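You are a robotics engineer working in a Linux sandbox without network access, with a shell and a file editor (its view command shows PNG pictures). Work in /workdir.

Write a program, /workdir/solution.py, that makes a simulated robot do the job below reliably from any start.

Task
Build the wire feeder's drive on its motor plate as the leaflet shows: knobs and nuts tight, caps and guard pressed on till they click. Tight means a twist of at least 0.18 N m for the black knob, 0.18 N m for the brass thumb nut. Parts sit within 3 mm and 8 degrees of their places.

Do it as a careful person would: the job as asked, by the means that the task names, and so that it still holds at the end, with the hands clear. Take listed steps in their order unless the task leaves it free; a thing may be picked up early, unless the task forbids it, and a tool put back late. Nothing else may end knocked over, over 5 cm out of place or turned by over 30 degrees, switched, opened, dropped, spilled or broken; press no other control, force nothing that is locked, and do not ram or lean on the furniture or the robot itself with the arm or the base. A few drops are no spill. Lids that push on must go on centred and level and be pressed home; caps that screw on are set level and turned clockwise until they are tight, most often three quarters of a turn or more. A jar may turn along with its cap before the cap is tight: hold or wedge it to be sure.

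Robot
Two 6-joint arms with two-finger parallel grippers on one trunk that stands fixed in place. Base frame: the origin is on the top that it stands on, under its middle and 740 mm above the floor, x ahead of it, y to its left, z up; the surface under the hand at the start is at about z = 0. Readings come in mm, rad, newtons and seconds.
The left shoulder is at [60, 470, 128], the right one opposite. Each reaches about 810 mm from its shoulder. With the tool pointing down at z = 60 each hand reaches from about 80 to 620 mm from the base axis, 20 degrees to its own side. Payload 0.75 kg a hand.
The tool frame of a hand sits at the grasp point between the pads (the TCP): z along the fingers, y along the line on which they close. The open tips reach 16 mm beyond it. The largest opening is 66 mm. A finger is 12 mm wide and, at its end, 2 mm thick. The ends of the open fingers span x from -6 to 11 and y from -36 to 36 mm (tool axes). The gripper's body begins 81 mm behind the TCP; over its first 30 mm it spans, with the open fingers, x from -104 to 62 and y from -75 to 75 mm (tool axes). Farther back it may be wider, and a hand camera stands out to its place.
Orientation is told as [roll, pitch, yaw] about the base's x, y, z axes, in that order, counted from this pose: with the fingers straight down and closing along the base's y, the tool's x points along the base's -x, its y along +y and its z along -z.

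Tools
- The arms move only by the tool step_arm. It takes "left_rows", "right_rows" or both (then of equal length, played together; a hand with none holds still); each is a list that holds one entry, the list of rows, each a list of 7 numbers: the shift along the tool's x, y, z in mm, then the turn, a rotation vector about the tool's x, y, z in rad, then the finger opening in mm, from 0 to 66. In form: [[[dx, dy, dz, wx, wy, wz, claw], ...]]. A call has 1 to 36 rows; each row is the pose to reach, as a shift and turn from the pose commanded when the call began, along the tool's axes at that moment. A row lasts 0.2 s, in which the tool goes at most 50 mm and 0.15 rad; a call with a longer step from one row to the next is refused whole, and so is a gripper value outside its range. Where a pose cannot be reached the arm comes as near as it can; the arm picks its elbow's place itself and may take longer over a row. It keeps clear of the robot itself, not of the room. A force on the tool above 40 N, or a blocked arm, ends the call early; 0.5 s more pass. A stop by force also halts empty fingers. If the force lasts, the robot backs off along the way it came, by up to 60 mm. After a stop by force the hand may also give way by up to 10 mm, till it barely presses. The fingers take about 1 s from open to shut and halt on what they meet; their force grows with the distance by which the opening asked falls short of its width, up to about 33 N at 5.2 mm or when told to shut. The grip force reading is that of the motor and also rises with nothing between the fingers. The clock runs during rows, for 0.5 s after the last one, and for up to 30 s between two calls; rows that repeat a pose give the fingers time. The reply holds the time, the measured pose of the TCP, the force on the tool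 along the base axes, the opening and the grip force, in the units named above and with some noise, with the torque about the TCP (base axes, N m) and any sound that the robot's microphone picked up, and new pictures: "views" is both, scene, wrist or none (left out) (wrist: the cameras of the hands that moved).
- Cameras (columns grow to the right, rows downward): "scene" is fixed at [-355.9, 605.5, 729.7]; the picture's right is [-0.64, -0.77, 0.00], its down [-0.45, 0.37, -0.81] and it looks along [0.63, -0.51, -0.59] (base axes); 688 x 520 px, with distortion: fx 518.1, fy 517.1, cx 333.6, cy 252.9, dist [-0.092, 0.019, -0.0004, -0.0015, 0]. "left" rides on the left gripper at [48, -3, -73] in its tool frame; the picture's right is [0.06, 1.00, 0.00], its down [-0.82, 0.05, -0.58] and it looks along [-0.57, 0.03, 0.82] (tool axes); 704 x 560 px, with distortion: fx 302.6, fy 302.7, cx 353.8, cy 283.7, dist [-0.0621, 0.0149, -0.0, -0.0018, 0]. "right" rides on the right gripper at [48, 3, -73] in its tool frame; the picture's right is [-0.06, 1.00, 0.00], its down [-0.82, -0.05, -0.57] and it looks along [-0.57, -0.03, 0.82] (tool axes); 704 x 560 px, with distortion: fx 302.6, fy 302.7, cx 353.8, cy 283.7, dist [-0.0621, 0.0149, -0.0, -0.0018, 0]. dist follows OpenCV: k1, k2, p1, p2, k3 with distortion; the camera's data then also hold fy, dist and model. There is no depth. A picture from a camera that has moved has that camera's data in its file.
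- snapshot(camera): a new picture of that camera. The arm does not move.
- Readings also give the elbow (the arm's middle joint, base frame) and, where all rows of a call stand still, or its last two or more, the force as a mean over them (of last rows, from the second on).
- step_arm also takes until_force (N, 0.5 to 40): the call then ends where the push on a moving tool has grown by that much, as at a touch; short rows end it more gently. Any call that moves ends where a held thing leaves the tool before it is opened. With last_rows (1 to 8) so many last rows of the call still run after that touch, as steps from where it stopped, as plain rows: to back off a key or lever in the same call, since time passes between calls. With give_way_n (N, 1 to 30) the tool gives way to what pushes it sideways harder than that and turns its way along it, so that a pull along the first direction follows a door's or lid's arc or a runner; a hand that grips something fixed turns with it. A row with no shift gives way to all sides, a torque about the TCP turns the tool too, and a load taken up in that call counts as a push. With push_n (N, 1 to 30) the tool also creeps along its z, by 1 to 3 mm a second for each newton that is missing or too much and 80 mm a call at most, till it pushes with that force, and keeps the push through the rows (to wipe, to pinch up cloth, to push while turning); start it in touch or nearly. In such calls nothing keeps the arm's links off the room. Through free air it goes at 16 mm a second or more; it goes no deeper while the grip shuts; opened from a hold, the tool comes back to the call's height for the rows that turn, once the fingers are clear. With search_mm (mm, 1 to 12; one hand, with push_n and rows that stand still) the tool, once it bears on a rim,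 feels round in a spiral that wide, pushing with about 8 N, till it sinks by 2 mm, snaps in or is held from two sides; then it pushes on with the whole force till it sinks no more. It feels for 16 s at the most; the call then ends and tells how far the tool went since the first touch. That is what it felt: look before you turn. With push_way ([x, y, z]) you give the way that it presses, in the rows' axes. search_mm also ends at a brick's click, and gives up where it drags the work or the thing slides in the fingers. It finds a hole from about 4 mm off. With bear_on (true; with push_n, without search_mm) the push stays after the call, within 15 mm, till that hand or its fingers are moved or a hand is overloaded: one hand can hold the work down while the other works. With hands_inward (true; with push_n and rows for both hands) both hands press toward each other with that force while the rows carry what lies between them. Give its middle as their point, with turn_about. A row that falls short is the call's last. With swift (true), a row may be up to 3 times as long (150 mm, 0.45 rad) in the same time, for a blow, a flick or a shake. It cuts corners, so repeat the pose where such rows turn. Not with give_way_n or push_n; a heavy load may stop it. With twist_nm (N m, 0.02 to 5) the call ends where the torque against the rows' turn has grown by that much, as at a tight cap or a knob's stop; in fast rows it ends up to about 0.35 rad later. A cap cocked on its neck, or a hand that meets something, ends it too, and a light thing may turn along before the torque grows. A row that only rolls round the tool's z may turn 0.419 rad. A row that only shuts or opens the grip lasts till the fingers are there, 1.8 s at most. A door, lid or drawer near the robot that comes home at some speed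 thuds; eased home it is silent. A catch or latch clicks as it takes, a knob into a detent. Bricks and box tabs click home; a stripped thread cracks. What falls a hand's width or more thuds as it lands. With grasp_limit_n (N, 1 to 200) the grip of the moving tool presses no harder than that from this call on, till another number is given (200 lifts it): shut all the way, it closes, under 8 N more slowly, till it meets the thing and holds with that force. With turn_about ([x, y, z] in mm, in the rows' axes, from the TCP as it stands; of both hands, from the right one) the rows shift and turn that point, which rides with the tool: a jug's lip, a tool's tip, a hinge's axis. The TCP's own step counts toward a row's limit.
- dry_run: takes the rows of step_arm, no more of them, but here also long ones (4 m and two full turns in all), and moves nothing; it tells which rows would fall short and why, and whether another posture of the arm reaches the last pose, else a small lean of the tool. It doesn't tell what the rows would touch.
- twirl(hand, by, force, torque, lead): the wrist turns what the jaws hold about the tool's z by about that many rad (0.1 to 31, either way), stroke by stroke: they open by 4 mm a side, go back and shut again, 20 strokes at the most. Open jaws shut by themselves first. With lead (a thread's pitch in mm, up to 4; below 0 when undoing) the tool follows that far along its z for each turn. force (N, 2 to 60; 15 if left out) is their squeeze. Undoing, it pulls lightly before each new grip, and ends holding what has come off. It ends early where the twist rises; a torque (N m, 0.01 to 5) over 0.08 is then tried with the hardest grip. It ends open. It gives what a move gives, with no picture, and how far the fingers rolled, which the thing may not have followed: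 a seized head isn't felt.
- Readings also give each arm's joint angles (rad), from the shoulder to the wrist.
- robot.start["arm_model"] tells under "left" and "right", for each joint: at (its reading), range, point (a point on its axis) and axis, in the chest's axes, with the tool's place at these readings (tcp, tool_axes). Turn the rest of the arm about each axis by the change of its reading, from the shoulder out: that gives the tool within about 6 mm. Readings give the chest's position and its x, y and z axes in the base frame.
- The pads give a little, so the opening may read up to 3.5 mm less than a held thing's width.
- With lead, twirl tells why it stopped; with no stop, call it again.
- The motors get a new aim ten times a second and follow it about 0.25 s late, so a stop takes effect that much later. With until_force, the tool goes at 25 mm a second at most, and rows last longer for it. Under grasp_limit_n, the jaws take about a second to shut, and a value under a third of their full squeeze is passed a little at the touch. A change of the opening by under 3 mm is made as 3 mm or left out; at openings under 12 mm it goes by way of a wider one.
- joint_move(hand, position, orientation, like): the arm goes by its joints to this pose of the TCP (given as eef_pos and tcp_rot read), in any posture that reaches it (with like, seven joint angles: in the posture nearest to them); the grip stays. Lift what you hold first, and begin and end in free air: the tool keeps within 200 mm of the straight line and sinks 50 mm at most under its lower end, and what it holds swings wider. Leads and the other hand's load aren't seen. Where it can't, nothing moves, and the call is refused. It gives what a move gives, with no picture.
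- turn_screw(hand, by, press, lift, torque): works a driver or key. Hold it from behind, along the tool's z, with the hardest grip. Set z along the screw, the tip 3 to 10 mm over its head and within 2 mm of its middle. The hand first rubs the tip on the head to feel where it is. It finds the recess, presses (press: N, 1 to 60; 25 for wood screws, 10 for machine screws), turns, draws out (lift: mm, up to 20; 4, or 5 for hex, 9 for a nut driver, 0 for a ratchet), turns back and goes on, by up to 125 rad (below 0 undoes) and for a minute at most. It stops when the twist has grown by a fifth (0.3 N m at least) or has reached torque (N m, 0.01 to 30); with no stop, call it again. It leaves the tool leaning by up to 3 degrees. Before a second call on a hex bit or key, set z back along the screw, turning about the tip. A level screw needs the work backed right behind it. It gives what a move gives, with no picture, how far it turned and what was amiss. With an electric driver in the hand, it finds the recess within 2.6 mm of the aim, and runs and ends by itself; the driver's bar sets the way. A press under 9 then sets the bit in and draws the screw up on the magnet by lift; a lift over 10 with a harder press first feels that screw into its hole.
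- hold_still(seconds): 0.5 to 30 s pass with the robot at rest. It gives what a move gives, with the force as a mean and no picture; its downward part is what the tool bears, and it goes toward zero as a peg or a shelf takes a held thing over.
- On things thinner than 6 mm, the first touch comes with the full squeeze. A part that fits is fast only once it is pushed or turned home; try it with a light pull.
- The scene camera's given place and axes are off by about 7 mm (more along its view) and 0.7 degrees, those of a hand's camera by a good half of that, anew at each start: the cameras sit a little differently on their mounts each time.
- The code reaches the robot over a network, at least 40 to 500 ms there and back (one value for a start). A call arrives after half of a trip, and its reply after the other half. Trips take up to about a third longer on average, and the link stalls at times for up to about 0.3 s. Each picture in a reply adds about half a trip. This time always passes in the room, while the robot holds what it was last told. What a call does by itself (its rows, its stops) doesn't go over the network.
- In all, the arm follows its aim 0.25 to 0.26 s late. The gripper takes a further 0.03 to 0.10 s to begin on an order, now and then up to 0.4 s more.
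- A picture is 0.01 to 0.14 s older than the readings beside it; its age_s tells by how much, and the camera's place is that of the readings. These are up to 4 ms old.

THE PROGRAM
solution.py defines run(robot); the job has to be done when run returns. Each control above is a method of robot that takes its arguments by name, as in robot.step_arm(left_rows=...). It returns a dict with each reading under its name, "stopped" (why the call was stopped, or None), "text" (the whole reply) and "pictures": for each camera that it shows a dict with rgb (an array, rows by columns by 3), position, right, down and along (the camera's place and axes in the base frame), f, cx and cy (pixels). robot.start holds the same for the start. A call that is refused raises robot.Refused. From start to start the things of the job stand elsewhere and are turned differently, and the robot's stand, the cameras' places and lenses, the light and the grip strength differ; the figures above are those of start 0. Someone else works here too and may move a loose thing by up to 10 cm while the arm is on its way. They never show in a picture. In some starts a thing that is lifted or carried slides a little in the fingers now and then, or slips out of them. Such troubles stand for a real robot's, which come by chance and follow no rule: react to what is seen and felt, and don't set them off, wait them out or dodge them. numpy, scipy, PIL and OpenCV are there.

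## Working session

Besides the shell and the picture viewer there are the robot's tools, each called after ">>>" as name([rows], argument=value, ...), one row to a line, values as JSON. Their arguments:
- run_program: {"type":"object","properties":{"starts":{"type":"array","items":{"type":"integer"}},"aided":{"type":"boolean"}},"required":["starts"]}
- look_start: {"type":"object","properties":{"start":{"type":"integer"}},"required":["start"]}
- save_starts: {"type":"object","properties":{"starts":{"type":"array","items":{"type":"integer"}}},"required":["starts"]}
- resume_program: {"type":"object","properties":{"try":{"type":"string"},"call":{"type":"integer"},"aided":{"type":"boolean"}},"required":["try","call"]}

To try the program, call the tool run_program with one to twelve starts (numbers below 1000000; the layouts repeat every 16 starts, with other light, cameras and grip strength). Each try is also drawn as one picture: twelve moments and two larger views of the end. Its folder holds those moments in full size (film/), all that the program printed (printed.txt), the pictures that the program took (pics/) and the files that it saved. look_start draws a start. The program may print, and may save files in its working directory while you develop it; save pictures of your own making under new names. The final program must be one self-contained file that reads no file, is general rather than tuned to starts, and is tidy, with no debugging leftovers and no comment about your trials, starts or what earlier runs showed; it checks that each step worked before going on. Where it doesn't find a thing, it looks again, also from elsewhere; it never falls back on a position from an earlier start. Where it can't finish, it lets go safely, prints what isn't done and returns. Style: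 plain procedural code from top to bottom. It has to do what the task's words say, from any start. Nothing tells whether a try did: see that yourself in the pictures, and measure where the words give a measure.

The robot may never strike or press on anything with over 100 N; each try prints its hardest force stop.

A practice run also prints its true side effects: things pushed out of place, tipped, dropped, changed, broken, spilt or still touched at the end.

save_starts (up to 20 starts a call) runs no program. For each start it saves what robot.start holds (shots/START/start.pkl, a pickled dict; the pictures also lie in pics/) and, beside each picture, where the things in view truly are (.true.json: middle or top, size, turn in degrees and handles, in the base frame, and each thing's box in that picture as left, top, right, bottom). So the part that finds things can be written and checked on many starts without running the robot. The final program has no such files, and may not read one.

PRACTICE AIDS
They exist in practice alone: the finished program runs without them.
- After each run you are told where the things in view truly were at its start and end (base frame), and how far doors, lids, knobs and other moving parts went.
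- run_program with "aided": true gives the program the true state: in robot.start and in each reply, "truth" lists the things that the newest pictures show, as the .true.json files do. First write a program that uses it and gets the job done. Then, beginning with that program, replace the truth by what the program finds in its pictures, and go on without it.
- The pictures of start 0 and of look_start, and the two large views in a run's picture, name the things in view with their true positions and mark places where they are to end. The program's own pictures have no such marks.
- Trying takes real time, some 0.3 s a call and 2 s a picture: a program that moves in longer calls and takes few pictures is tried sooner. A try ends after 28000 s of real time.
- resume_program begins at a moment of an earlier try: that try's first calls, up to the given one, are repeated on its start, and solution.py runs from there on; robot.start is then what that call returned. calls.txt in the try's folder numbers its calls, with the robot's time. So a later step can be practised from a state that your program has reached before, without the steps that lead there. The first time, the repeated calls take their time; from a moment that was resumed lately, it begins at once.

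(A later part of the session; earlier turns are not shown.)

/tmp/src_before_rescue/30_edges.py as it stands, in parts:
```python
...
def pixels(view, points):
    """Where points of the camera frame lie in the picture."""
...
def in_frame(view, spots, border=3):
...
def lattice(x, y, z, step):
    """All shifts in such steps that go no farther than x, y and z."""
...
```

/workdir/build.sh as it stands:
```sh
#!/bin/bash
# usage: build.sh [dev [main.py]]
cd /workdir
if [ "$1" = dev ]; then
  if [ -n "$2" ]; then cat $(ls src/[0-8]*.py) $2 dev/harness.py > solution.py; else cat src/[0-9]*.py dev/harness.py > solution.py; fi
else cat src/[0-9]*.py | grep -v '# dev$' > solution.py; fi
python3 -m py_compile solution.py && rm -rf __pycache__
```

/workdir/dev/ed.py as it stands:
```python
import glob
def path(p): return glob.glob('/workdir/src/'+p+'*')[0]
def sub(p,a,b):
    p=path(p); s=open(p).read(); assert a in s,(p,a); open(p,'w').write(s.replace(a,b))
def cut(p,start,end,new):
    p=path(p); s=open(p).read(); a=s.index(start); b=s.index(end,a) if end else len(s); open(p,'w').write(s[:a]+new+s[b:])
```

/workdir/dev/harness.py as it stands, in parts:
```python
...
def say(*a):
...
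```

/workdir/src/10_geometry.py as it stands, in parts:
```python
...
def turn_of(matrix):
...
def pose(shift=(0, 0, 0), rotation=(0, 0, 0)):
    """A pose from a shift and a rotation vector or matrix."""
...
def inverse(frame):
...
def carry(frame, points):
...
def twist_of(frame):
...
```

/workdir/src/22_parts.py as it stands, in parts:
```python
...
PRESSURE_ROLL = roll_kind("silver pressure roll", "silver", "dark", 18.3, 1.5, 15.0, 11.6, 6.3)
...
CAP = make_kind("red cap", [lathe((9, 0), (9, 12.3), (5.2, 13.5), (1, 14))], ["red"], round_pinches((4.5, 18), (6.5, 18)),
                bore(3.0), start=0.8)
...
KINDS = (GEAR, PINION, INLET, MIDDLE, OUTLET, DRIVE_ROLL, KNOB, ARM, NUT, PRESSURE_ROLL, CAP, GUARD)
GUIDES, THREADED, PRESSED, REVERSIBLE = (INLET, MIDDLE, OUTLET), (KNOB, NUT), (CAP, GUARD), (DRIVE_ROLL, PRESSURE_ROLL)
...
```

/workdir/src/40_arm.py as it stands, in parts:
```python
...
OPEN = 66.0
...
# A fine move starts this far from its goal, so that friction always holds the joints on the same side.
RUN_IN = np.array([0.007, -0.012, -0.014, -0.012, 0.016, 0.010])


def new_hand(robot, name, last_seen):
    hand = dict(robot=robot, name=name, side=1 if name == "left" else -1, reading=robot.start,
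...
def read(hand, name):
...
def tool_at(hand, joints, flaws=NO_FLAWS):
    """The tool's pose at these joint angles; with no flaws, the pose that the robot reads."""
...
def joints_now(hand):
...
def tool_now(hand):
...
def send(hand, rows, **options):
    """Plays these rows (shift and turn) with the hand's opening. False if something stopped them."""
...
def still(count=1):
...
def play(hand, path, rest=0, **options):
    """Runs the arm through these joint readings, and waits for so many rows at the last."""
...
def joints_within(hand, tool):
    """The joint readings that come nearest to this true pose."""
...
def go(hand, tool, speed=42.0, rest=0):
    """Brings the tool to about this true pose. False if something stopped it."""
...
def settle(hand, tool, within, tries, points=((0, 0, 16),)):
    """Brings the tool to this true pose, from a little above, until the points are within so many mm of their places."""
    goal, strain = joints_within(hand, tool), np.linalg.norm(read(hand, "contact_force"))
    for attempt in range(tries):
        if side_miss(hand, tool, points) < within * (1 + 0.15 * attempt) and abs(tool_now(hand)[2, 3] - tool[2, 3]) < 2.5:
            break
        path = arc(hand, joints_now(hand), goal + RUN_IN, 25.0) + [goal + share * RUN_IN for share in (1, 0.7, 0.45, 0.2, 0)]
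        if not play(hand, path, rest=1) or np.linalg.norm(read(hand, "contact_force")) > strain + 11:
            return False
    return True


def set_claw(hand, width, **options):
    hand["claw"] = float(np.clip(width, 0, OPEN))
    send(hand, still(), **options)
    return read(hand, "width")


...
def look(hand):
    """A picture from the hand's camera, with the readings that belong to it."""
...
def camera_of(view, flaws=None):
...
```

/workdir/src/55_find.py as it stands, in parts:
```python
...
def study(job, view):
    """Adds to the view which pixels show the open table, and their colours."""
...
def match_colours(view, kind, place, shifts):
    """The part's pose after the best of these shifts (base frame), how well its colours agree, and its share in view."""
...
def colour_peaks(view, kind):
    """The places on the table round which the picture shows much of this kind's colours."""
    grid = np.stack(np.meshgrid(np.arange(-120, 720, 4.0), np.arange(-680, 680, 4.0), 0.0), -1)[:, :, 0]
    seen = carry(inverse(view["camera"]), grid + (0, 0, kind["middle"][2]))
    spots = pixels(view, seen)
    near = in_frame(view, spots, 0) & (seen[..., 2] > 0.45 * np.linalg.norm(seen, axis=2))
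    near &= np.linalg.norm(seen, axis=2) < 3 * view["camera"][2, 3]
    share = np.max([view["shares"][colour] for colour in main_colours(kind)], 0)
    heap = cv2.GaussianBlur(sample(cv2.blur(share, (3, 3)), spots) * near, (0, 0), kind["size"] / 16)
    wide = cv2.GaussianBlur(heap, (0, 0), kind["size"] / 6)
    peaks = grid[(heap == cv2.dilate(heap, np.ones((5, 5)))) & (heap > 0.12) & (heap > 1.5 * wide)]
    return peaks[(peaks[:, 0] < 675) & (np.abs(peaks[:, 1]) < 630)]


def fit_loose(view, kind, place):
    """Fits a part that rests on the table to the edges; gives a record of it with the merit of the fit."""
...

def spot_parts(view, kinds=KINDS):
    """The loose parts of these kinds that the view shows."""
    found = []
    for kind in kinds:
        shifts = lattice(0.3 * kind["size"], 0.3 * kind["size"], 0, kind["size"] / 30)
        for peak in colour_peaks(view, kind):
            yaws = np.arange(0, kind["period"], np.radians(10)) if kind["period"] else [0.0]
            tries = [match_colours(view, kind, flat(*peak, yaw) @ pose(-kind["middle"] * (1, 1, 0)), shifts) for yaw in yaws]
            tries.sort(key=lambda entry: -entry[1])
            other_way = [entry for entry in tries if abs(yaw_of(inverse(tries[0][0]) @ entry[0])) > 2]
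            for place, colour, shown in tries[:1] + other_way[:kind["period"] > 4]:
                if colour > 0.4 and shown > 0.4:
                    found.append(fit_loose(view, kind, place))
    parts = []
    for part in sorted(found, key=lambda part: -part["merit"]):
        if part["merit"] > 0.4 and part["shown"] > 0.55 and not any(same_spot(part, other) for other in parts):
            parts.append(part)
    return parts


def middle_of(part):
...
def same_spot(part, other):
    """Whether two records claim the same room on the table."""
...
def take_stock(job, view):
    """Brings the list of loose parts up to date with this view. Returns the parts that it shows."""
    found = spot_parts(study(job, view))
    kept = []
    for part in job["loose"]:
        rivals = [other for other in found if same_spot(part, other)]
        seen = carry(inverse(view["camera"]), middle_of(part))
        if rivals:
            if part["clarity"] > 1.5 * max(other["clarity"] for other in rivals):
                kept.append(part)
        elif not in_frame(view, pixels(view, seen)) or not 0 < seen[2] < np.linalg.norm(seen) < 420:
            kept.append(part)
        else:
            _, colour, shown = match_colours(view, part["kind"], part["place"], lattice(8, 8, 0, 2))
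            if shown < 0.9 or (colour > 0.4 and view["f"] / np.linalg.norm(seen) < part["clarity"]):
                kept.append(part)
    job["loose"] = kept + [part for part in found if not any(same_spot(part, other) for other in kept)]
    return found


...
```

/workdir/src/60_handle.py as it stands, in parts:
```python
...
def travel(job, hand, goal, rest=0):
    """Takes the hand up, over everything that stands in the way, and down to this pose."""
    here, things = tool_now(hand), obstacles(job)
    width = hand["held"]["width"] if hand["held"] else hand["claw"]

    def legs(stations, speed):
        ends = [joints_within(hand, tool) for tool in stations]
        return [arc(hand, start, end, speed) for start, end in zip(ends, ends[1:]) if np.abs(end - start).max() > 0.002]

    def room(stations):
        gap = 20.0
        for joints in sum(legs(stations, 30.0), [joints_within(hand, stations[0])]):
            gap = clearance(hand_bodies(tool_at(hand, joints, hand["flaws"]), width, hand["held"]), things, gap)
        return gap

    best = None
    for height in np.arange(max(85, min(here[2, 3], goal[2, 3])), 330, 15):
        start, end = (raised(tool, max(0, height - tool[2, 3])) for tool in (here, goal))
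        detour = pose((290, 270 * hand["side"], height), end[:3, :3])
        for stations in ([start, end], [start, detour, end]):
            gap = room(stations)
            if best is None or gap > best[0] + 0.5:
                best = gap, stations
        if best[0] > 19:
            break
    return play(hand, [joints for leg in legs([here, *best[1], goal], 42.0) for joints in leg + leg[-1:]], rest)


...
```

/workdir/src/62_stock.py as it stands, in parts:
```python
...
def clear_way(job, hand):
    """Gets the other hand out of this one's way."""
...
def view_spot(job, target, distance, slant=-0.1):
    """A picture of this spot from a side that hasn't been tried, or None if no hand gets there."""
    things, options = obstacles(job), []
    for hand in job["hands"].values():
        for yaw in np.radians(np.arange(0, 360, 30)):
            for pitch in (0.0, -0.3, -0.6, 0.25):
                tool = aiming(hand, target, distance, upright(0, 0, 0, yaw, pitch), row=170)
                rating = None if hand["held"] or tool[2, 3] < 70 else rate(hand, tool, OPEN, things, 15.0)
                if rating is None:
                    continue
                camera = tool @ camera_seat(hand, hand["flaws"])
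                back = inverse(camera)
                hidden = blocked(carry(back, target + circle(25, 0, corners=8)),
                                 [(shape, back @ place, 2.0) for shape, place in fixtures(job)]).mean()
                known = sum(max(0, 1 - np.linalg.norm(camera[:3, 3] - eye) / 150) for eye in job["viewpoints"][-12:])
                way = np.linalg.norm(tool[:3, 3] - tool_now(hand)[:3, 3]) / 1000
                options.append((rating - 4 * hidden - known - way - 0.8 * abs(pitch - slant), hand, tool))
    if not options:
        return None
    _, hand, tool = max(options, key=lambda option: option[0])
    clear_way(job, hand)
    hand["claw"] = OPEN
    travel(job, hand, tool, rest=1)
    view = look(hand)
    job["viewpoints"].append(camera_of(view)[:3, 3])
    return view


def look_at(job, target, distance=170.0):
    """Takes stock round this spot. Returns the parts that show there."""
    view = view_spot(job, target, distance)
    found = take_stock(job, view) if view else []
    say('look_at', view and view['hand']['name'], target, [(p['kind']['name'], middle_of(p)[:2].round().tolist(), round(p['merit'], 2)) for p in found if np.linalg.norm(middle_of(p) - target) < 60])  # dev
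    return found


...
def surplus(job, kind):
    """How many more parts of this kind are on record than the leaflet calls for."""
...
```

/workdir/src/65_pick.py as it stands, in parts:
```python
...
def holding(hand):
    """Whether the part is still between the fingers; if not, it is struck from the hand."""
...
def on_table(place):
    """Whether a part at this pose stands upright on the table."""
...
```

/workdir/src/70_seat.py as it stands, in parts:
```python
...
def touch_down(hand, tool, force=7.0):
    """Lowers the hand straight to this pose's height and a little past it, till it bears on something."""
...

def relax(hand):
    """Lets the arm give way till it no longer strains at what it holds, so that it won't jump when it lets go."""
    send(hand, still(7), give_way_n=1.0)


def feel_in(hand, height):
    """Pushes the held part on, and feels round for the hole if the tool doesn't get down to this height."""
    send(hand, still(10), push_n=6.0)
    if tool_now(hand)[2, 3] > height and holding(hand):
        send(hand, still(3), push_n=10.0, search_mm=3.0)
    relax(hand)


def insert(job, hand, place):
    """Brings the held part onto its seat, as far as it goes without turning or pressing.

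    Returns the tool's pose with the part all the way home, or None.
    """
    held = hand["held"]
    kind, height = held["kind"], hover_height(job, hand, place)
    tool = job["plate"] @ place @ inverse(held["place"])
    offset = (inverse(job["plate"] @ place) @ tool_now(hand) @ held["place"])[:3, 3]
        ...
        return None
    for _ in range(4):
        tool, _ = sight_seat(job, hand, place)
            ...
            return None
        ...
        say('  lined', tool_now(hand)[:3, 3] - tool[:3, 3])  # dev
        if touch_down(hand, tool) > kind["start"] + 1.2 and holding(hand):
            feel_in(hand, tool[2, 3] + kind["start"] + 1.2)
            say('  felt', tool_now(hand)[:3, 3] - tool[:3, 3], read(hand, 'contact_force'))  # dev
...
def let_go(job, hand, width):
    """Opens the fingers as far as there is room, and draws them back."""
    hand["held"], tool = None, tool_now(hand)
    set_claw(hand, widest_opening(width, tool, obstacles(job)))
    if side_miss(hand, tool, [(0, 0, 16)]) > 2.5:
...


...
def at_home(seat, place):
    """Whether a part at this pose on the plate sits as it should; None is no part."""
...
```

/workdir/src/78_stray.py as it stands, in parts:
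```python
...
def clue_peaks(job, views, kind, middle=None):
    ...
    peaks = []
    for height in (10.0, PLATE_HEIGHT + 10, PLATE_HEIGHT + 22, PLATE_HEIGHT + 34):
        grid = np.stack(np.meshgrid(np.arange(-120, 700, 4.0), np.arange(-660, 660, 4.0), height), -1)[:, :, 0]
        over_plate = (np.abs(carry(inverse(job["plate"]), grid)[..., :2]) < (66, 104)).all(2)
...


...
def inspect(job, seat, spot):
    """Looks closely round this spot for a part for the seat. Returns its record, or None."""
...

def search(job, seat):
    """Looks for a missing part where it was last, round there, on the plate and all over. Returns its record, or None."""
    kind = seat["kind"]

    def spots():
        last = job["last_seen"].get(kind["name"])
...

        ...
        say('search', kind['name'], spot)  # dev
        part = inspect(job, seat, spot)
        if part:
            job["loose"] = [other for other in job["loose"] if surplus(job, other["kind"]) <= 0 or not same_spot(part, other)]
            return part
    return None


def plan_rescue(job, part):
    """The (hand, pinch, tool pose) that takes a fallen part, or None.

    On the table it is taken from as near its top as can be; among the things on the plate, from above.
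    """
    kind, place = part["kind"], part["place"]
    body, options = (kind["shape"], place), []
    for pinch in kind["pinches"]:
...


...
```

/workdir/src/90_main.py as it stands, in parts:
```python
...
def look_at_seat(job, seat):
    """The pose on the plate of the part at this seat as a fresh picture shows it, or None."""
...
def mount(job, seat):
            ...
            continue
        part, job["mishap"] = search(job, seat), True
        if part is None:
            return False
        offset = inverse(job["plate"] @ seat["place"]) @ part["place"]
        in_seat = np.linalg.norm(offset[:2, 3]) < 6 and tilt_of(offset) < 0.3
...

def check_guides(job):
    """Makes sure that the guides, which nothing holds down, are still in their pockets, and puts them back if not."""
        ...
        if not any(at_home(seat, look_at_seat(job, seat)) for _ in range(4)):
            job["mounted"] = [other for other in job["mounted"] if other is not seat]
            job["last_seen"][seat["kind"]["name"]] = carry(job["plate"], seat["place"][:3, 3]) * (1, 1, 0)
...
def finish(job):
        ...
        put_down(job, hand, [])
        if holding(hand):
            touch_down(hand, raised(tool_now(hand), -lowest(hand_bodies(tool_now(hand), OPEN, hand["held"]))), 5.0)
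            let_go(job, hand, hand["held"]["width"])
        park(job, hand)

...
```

```bash
cd /workdir/dev; cat > e1.py <<'E'
from ed import *
sub('40_arm','''RUN_IN = np.array([0.007, -0.012, -0.014, -0.012, 0.016, 0.010])
''','''RUN_IN = np.array([0.007, -0.012, -0.014, -0.012, 0.016, 0.010])
# How hard each joint pulls toward its aim, in N m for a rad.
STIFFNESS = np.array([55.0, 160.0, 163.0, 35.0, 78.0, 6.0])
''')
sub('40_arm','''def set_claw(hand, width, **options):''','''def strain(hand):
    """How far the joints are held off their aims, reckoned from the force and the torque on the resting tool."""
    joints = joints_now(hand)
    tool, load = tool_at(hand, joints), np.r_[np.divide(read(hand, "mean force"), 1000), read(hand, "moment")]
    moved = [tool_at(hand, joints + step) for step in 0.001 * np.eye(6)]
    return np.array([np.r_[(place - tool)[:3, 3], turn_of(place @ inverse(tool))] for place in moved]) @ load / 0.001 / STIFFNESS


def relax(hand):
    """Brings the arm's aim to where the tool is held, so that the hand won't jump when it lets go."""
    for _ in range(5):
        send(hand, still(4))
        joints = joints_now(hand)
        row = twist_of(inverse(tool_at(hand, joints)) @ tool_at(hand, joints + 0.8 * strain(hand)))
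        say('  relax', tool_now(hand)[:3, 3], read(hand, 'mean force'), read(hand, 'moment'), row)  # dev
        if np.linalg.norm(row[:3]) < 1.5:
            break
        send(hand, np.outer((0.25, 0.5, 0.75, 1), row))


def set_claw(hand, width, **options):''')
sub('40_arm','''goal, strain = joints_within(hand, tool), np.linalg''','''goal, force = joints_within(hand, tool), np.linalg''')
sub('40_arm','''> strain + 11:''','''> force + 11:''')
cut('70_seat','def relax(hand):','def insert(job','''def feel_in(hand, height):
    """Pushes the held part on while it sinks, and feels round for the hole if the tool doesn't get down to this height."""
    for _ in range(5):
        before = tool_now(hand)[2, 3]
        send(hand, still(10), push_n=6.0)
        if not (holding(hand) and height < tool_now(hand)[2, 3] < before - 1.5):
            break
    if holding(hand) and tool_now(hand)[2, 3] > height:
        send(hand, still(3), push_n=10.0, search_mm=3.0)
        say('  searched', tool_now(hand)[2, 3] - height)  # dev
    relax(hand)


''')
sub('70_seat','''        if touch_down(hand, tool) > kind["start"] + 1.2 and holding(hand):
            feel_in(hand, tool[2, 3] + kind["start"] + 1.2)''','''        rest = kind["start"] + (1.2 if kind in THREADED else 1.9)
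        if touch_down(hand, tool) > rest and holding(hand):
            feel_in(hand, tool[2, 3] + rest)''')
# travel refuses a way that is blocked
sub('60_handle','''    """Takes the hand up, over everything that stands in the way, and down to this pose."""''','''    """Takes the hand up, over everything that stands in the way, and down to this pose. False if it didn't get there."""''')
sub('60_handle','''            break
    return play(hand, [joints for leg''','''            break
    if best[0] < min(-3, room(best[1][:1]) - 1):
        say('no way', goal[:3, 3], best[0])  # dev
        return False
    return play(hand, [joints for leg''')
cut('62_stock','''    if not options:
        return None''','def look_at(','''    for _, hand, tool in sorted(options, key=lambda option: -option[0])[:4]:
        clear_way(job, hand)
        hand["claw"] = OPEN
        if travel(job, hand, tool, rest=1):
            view = look(hand)
            job["viewpoints"].append(camera_of(view)[:3, 3])
            return view
    return None


''')
sub('55_find','''np.arange(-120, 720, 4.0), np.arange(-680, 680, 4.0), 0.0)''','''np.arange(-40, 720, 4.0), np.arange(-680, 680, 4.0), 0.0)''')
sub('55_find','''return peaks[(peaks[:, 0] < 675) & (np.abs(peaks[:, 1]) < 630)]''','''return peaks[(peaks[:, 0] > 10) & (peaks[:, 0] < 675) & (np.abs(peaks[:, 1]) < 630)]''')
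sub('78_stray','''np.arange(-120, 700, 4.0)''','''np.arange(-20, 700, 4.0)''')
sub('55_find','''def spot_parts(view, kinds=KINDS):
    """The loose parts of these kinds that the view shows."""
    found = []
    for kind in kinds:''','''def spot_parts(view, expected):
    """The loose parts that the view shows; expected are (kind, pose) at which to look in any case."""
    found = [fit_loose(view, kind, place) for kind, place in expected]
    for kind in KINDS:''')
cut('55_find','''    found = spot_parts(study(job, view))''','''    job["loose"] = kept''','''    back, expected, gone = inverse(study(job, view)["camera"]), [], []
    for part in job["loose"]:
        seen = carry(back, middle_of(part))
        if on_table(part["place"]) and in_frame(view, pixels(view, seen)) and 0 < seen[2] < np.linalg.norm(seen) < 420:
            place, colour, shown = match_colours(view, part["kind"], part["place"], lattice(8, 8, 0, 2))
            expected += [(part["kind"], place)] * int(colour > 0.4 and shown > 0.4)
            gone += [part] * int(shown > 0.9 and (colour < 0.4 or view["f"] / np.linalg.norm(seen) > part["clarity"]))
    found, kept = spot_parts(view, expected), []
    for part in job["loose"]:
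        rivals = [other["clarity"] for other in found if same_spot(part, other)]
        if part["clarity"] > 1.5 * max(rivals) if rivals else not any(part is other for other in gone):
            kept.append(part)
''')
# searches
cut('78_stray','''def search(job, seat):''','''    def spots():''','''def search(job, seat, earlier):
    """Looks for a missing part where it was last, round there, on the plate and all over. Returns its record, or None.

    earlier are the records that former searches gave: a find at the same spot has to be the clearer for each of them.
    """
    kind, finds = seat["kind"], []

''')
cut('78_stray','''        part = inspect(job, seat, spot)
        if part:''','''def plan_rescue''','''        part = inspect(job, seat, spot)
        if part:
            repeats = sum(np.linalg.norm(middle_of(part) - middle_of(other)) < 20 for other in earlier)
            finds.append((part["merit"] - 0.15 * repeats, part))
            if finds[-1][0] > 0.65:
                break
    if not finds:
        return None
    _, part = max(finds, key=lambda find: find[0])
    job["loose"] = [other for other in job["loose"] if surplus(job, other["kind"]) <= 0 or not same_spot(part, other)]
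    return part


''')
sub('90_main','''    kind = seat["kind"]
    if kind in (PRESSURE_ROLL, CAP):''','''    kind, finds = seat["kind"], []
    if kind in (PRESSURE_ROLL, CAP):''')
sub('90_main','''search(job, seat), True
        if part is None:
            return False
''','''search(job, seat, finds), True
        if part is None:
            return False
        finds.append(part)
''')
cut('90_main','''def check_guides(job):''','''            job["mounted"] = [other''','''def still_home(job, seat):
    """Whether two pictures from different sides show the part in its seat."""
    votes = 0
    for _ in range(6):
        votes += at_home(seat, look_at_seat(job, seat))
        if votes == 2:
            return True
    return False


def check_guides(job):
    """Makes sure that the guides, which nothing holds down, are still in their pockets, and puts them back if not."""
    for seat in [seat for seat in job["mounted"] if seat["kind"] in GUIDES]:
        if not still_home(job, seat):
''')
E
python3 e1.py; grep -n "spot_parts" ../src/*.py *.py | cut -c1-120; cd ..; grep -h -A40 "examine b.* guide" /dev/null; for s in 32 33 35 36 38 39 41 42 43 46; do tail -12 runs/029_start$s/said.txt | grep "examine.*guide" | sed -E 's/np.float64//g; s/^(\[[0-9]+\]) +examine ([a-z]+ [a-z]+) guide (\[[^]]*\]).*/\1 \2 \3/' | tr '\n' ' ' | cut -c1-260; echo; done
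```

```text
../src/55_find.py:124:def spot_parts(view, expected):
../src/55_find.py:164:    found, kept = spot_parts(view, expected), []
e1.py:71:sub('55_find','''def spot_parts(view, kinds=KINDS):
e1.py:74:    for kind in kinds:''','''def spot_parts(view, expected):
e1.py:78:cut('55_find','''    found = spot_parts(study(job, view))''','''    job["loose"] = kept''','''    back, expecte
e1.py:85:    found, kept = spot_parts(view, expected), []
[778] black middle [-0.1, -0.1, 0.9, 0.1, 0.1, 0.3, (0.63)] [781] blue inlet [-0.5, 0.2, -0.1, -0.8, 0.4, -0.2, (0.65)] [783] brass outlet [-1.4, -0.5, -0.1, 0.4, -0.2, -0.7, (0.7)] 

[595] black middle [0.8, -0.1, -0.8, -0.2, 0.5, -0.4, (0.6)] [598] blue inlet [0.6, -0.1, -0.6, -0.2, 0.2, 0.8, (0.59)] [601] brass outlet [-0.0, 0.2, -0.3, -0.3, 0.3, -0.1, (0.69)] 

[597] black middle [-0.2, 0.5, 0.0, -0.1, 0.0, -0.1, (0.66)] [601] blue inlet [0.3, -0.7, 0.2, -0.2, 0.0, -0.4, (0.64)] [604] brass outlet [0.0, 0.1, 0.8, 0.0, 0.3, 0.0, (0.65)] 

[547] black middle [0.6, -0.4, -1.2, 0.3, -0.0, 0.1, (0.64)] [550] blue inlet [1.2, 0.6, -0.3, -0.1, -0.2, 1.0, (0.66)] [553] brass outlet [-0.3, 0.2, 1.1, -0.1, -0.3, 0.0, (0.66)] 

[741] black middle [0.6, 0.7, 0.6, 0.0, 0.1, 0.2, (0.68)] [743] blue inlet [-0.1, -0.0, 0.6, 0.5, -0.2, 0.9, (0.65)] [746] brass outlet [-0.1, 0.7, -0.6, -0.0, -0.3, 0.6, (0.6)] 

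[700] black middle [0.8, -0.6, -0.5, 0.5, 0.4, 0.2, (0.69)] [703] blue inlet [-0.8, -0.1, 1.0, -0.2, 0.6, -2.8, (0.61)] [706] brass outlet [-0.2, 0.5, 0.2, -0.9, -0.4, 0.3, (0.73)] 

[635] black middle [-0.0, 0.6, -0.5, 0.1, 0.3, -0.2, (0.6)] [637] blue inlet [-0.6, 0.1, -0.4, 0.0, 0.2, 0.2, (0.66)] [639] brass outlet [-0.1, -0.2, 0.8, -0.6, -0.1, 0.1, (0.58)] 

[663] black middle [-0.7, 0.6, -0.5, -0.0, -0.7, 0.1, (0.54)] [665] blue inlet [0.5, 0.1, 0.2, 0.5, 0.3, 0.1, (0.62)] [668] brass outlet [-0.2, 0.2, 0.6, -0.2, -0.3, -0.1, (0.64)] 

[552] black middle [0.1, 0.6, -0.5, -0.4, 0.2, -0.1, (0.63)] [554] blue inlet [-0.1, -0.0, 0.2, 0.2, 0.4, 0.9, (0.68)] [556] brass outlet [-0.3, -0.1, 0.5, 0.2, 0.4, -0.4, (0.66)] 

[610] black middle [-0.5, 0.1, 0.2, -0.0, 0.3, -0.6, (0.69)] [612] blue inlet [-0.1, 0.0, -0.1, 0.1, 0.3, 3.1, (0.7)] [614] brass outlet [-0.7, 0.8, -1.2, -0.5, -0.6, 0.8, (0.64)] 
```

```bash
cd /workdir; cat > dev/x1.py <<'E'
_lg = let_go
def let_go(job, hand, width):
    if hand['held']:
        send(hand, still(3), push_n=10.0, search_mm=3.0); say('forced search', tool_now(hand)[:3, 3], read(hand, 'contact_force'))
        if len(job['mounted']) % 2: send(hand, still(8), push_n=24.0); say('forced press', tool_now(hand)[:3, 3], read(hand, 'contact_force'))
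        relax(hand)
    t = tool_now(hand)
    set_claw(hand, width + 12); send(hand, still(3)); say('OPENED', tool_now(hand)[:3, 3] - t[:3, 3], read(hand, 'mean force'))
    _lg(job, hand, width)
_b = build
def build(job, seats): _b(job, seats[:3])
E
./resume.sh 022_start4 67 dev/x1.py
```

```text
states at [67, 87, 104, 123, 143, 162, 192, 212, 228, 265, 311, 331, 347, 405, 465, 481, 498, 518, 535, 555]
resume at call 67
```

>>> resume_program(try="022_start4", call=67)

```text
start 4: the program ran to its end; ended at 432 s after 76 calls; force stops 0; side effects: none; picture: runs/030_start4/film.png
truly, at the start (base frame, mm): brass pinion middle [231.0, 380.0, 10.0], turned 95.0 degrees; blue inlet guide middle [56.0, 162.0, 14.0], turned -178.0 degrees; black middle guide middle [459.0, -104.0, 14.0], turned 153.0 degrees; brass outlet guide middle [454.0, 77.0, 14.0], turned 132.0 degrees; white gear middle [520.0, 352.0, 11.0], turned -119.0 degrees; yellow drive roll middle [465.0, 219.0, 6.0], turned -139.0 degrees; green pressure arm middle [293.0, 279.0, 16.0], turned 145.0 degrees; silver pressure roll middle [385.0, 366.0, 6.0], turned 96.0 degrees; white gear middle [57.0, -105.0, 11.0], turned -113.0 degrees; yellow drive roll middle [505.0, -295.0, 6.0], turned 105.0 degrees; green pressure arm middle [150.0, -275.0, 16.0], turned 42.0 degrees; silver pressure roll middle [443.0, -399.0, 6.0], turned -22.0 degrees; black knob middle [288.0, 193.0, 14.0], turned 70.0 degrees; red cap middle [227.0, 156.0, 7.0], turned -112.0 degrees; brass thumb nut middle [105.0, 216.0, 9.0], turned -82.0 degrees; black knob middle [487.0, -222.0, 14.0], turned -39.0 degrees
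truly, at the end (base frame, mm): brass pinion middle [237.0, 0.0, 60.0], turned 31.0 degrees; blue inlet guide middle [56.0, 162.0, 14.0], turned -178.0 degrees; black middle guide middle [459.0, -104.0, 14.0], turned 153.0 degrees; brass outlet guide middle [454.0, 77.0, 14.0], turned 132.0 degrees; white gear middle [256.0, 32.0, 61.0], turned -171.0 degrees; yellow drive roll middle [465.0, 219.0, 6.0], turned -139.0 degrees; green pressure arm middle [293.0, 279.0, 16.0], turned 145.0 degrees; white gear middle [256.0, -32.0, 61.0], turned -125.0 degrees; yellow drive roll middle [505.0, -295.0, 6.0], turned 105.0 degrees; green pressure arm middle [150.0, -275.0, 16.0], turned 42.0 degrees; silver pressure roll middle [443.0, -399.0, 6.0], turned -22.0 degrees; black knob middle [288.0, 193.0, 14.0], turned 70.0 degrees; red cap middle [227.0, 156.0, 7.0], turned -112.0 degrees; brass thumb nut middle [105.0, 216.0, 9.0], turned -82.0 degrees; black knob middle [487.0, -222.0, 14.0], turned -39.0 degrees; red cap middle [272.0, -435.0, 7.0], turned -76.0 degrees
Not done: black middle guide, blue inlet guide, brass outlet guide, yellow drive roll, yellow drive roll, black knob, black knob, green pressure arm, green pressure arm, brass thumb nut, brass thumb nut, silver pressure roll, silver pressure roll, red cap, red cap, orange gear guard
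cpu 10 | [81] forced search [255.09  31.29  78.2 ] [3.1, -3.2, 4.6]; [103] forced search [255.34 -33.56  78.51] [0.1, -1.3, 8.3]; [127] forced search [235.93  -0.54  79.78] [4.9, -12.7, 8.9]
```

```bash
cd /workdir; grep -E "relax|forced|OPENED|jumped|searched|felt" runs/030_start4/said.txt | sed -E 's/  +/ /g' | cut -c1-170
```

```text
[81] forced search [255.09 31.29 78.2 ] [3.1, -3.2, 4.6]
[82] relax [255.09 31.19 78.2 ] [3.21, -3.58, 4.49] [-0.24, 0.0, 0.0] [ -6.84 6.16 -10.22 -0.01 -0.04 -0.01]
[84] relax [255.09 30.99 78.31] [-0.05, 0.14, 0.52] [0.1, 0.0, -0.01] [ 0.19 0.18 -0.38 -0. 0. 0. ]
[86] OPENED [ 0.1 -0.4 -0.3] [-0.42, -0.1, 0.15]
[103] forced search [255.34 -33.56 78.51] [0.1, -1.3, 8.3]
[104] forced press [255.72 -32.26 76.64] [-2.4, -8.5, 22.5]
[105] relax [255.73 -32.17 76.43] [-2.34, -8.1, 22.6] [-0.17, 0.14, -0.01] [ -6.06 -6.73 -30.26 0.01 -0.05 0.01]
[107] relax [255.44 -32.1 76.81] [0.59, 1.23, -1.03] [-0.01, 0.07, 0.0] [-0.35 0.1 1.03 -0. -0. 0. ]
[109] OPENED [ 0. -0. 0.39] [0.72, 1.77, -0.38]
[127] forced search [235.93 -0.54 79.78] [4.9, -12.7, 8.9]
[128] relax [235.93 -0.54 79.78] [5.96, -12.5, 8.28] [-0.01, 0.03, 0.02] [-10.82 13.26 -21.6 -0.05 -0.07 -0.01]
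[130] relax [235.93 -1.82 79.78] [-1.73, 2.88, -2.56] [0.15, 0.11, 0.01] [ 2.85 -5.26 6.54 0.02 0.02 0. ]
[132] relax [235.83 -1.72 79.88] [0.8, -1.15, 0.3] [0.1, 0.02, 0.02] [ 0.11 1.98 -0.77 -0. -0. -0. ]
[134] relax [235.83 -1.72 79.98] [-0.97, 2.03, -1.53] [0.01, 0.04, 0.01] [ 2. -2.43 3.76 0.01 0.01 -0. ]
[136] relax [235.63 -0.92 79.77] [0.44, -0.46, -0.97] [-0.06, -0.04, 0.04] [ 0.59 1.25 1.07 -0. 0. -0.01]
[139] OPENED [0. 0.1 0. ] [0.0, -0.03, 0.34]
```

```bash
cd /workdir/dev; cat > e1.py <<'E'
from ed import *
sub('40_arm','joints + 0.8 * strain(hand)','joints + 0.68 * strain(hand)')
sub('70_seat','''    hand["held"], tool = None, tool_now(hand)
''','''    if holding(hand):
        relax(hand)
    hand["held"], tool = None, tool_now(hand)
''')
E
python3 e1.py; cd ..; ./build.sh dev
```

```text
(no output)
```

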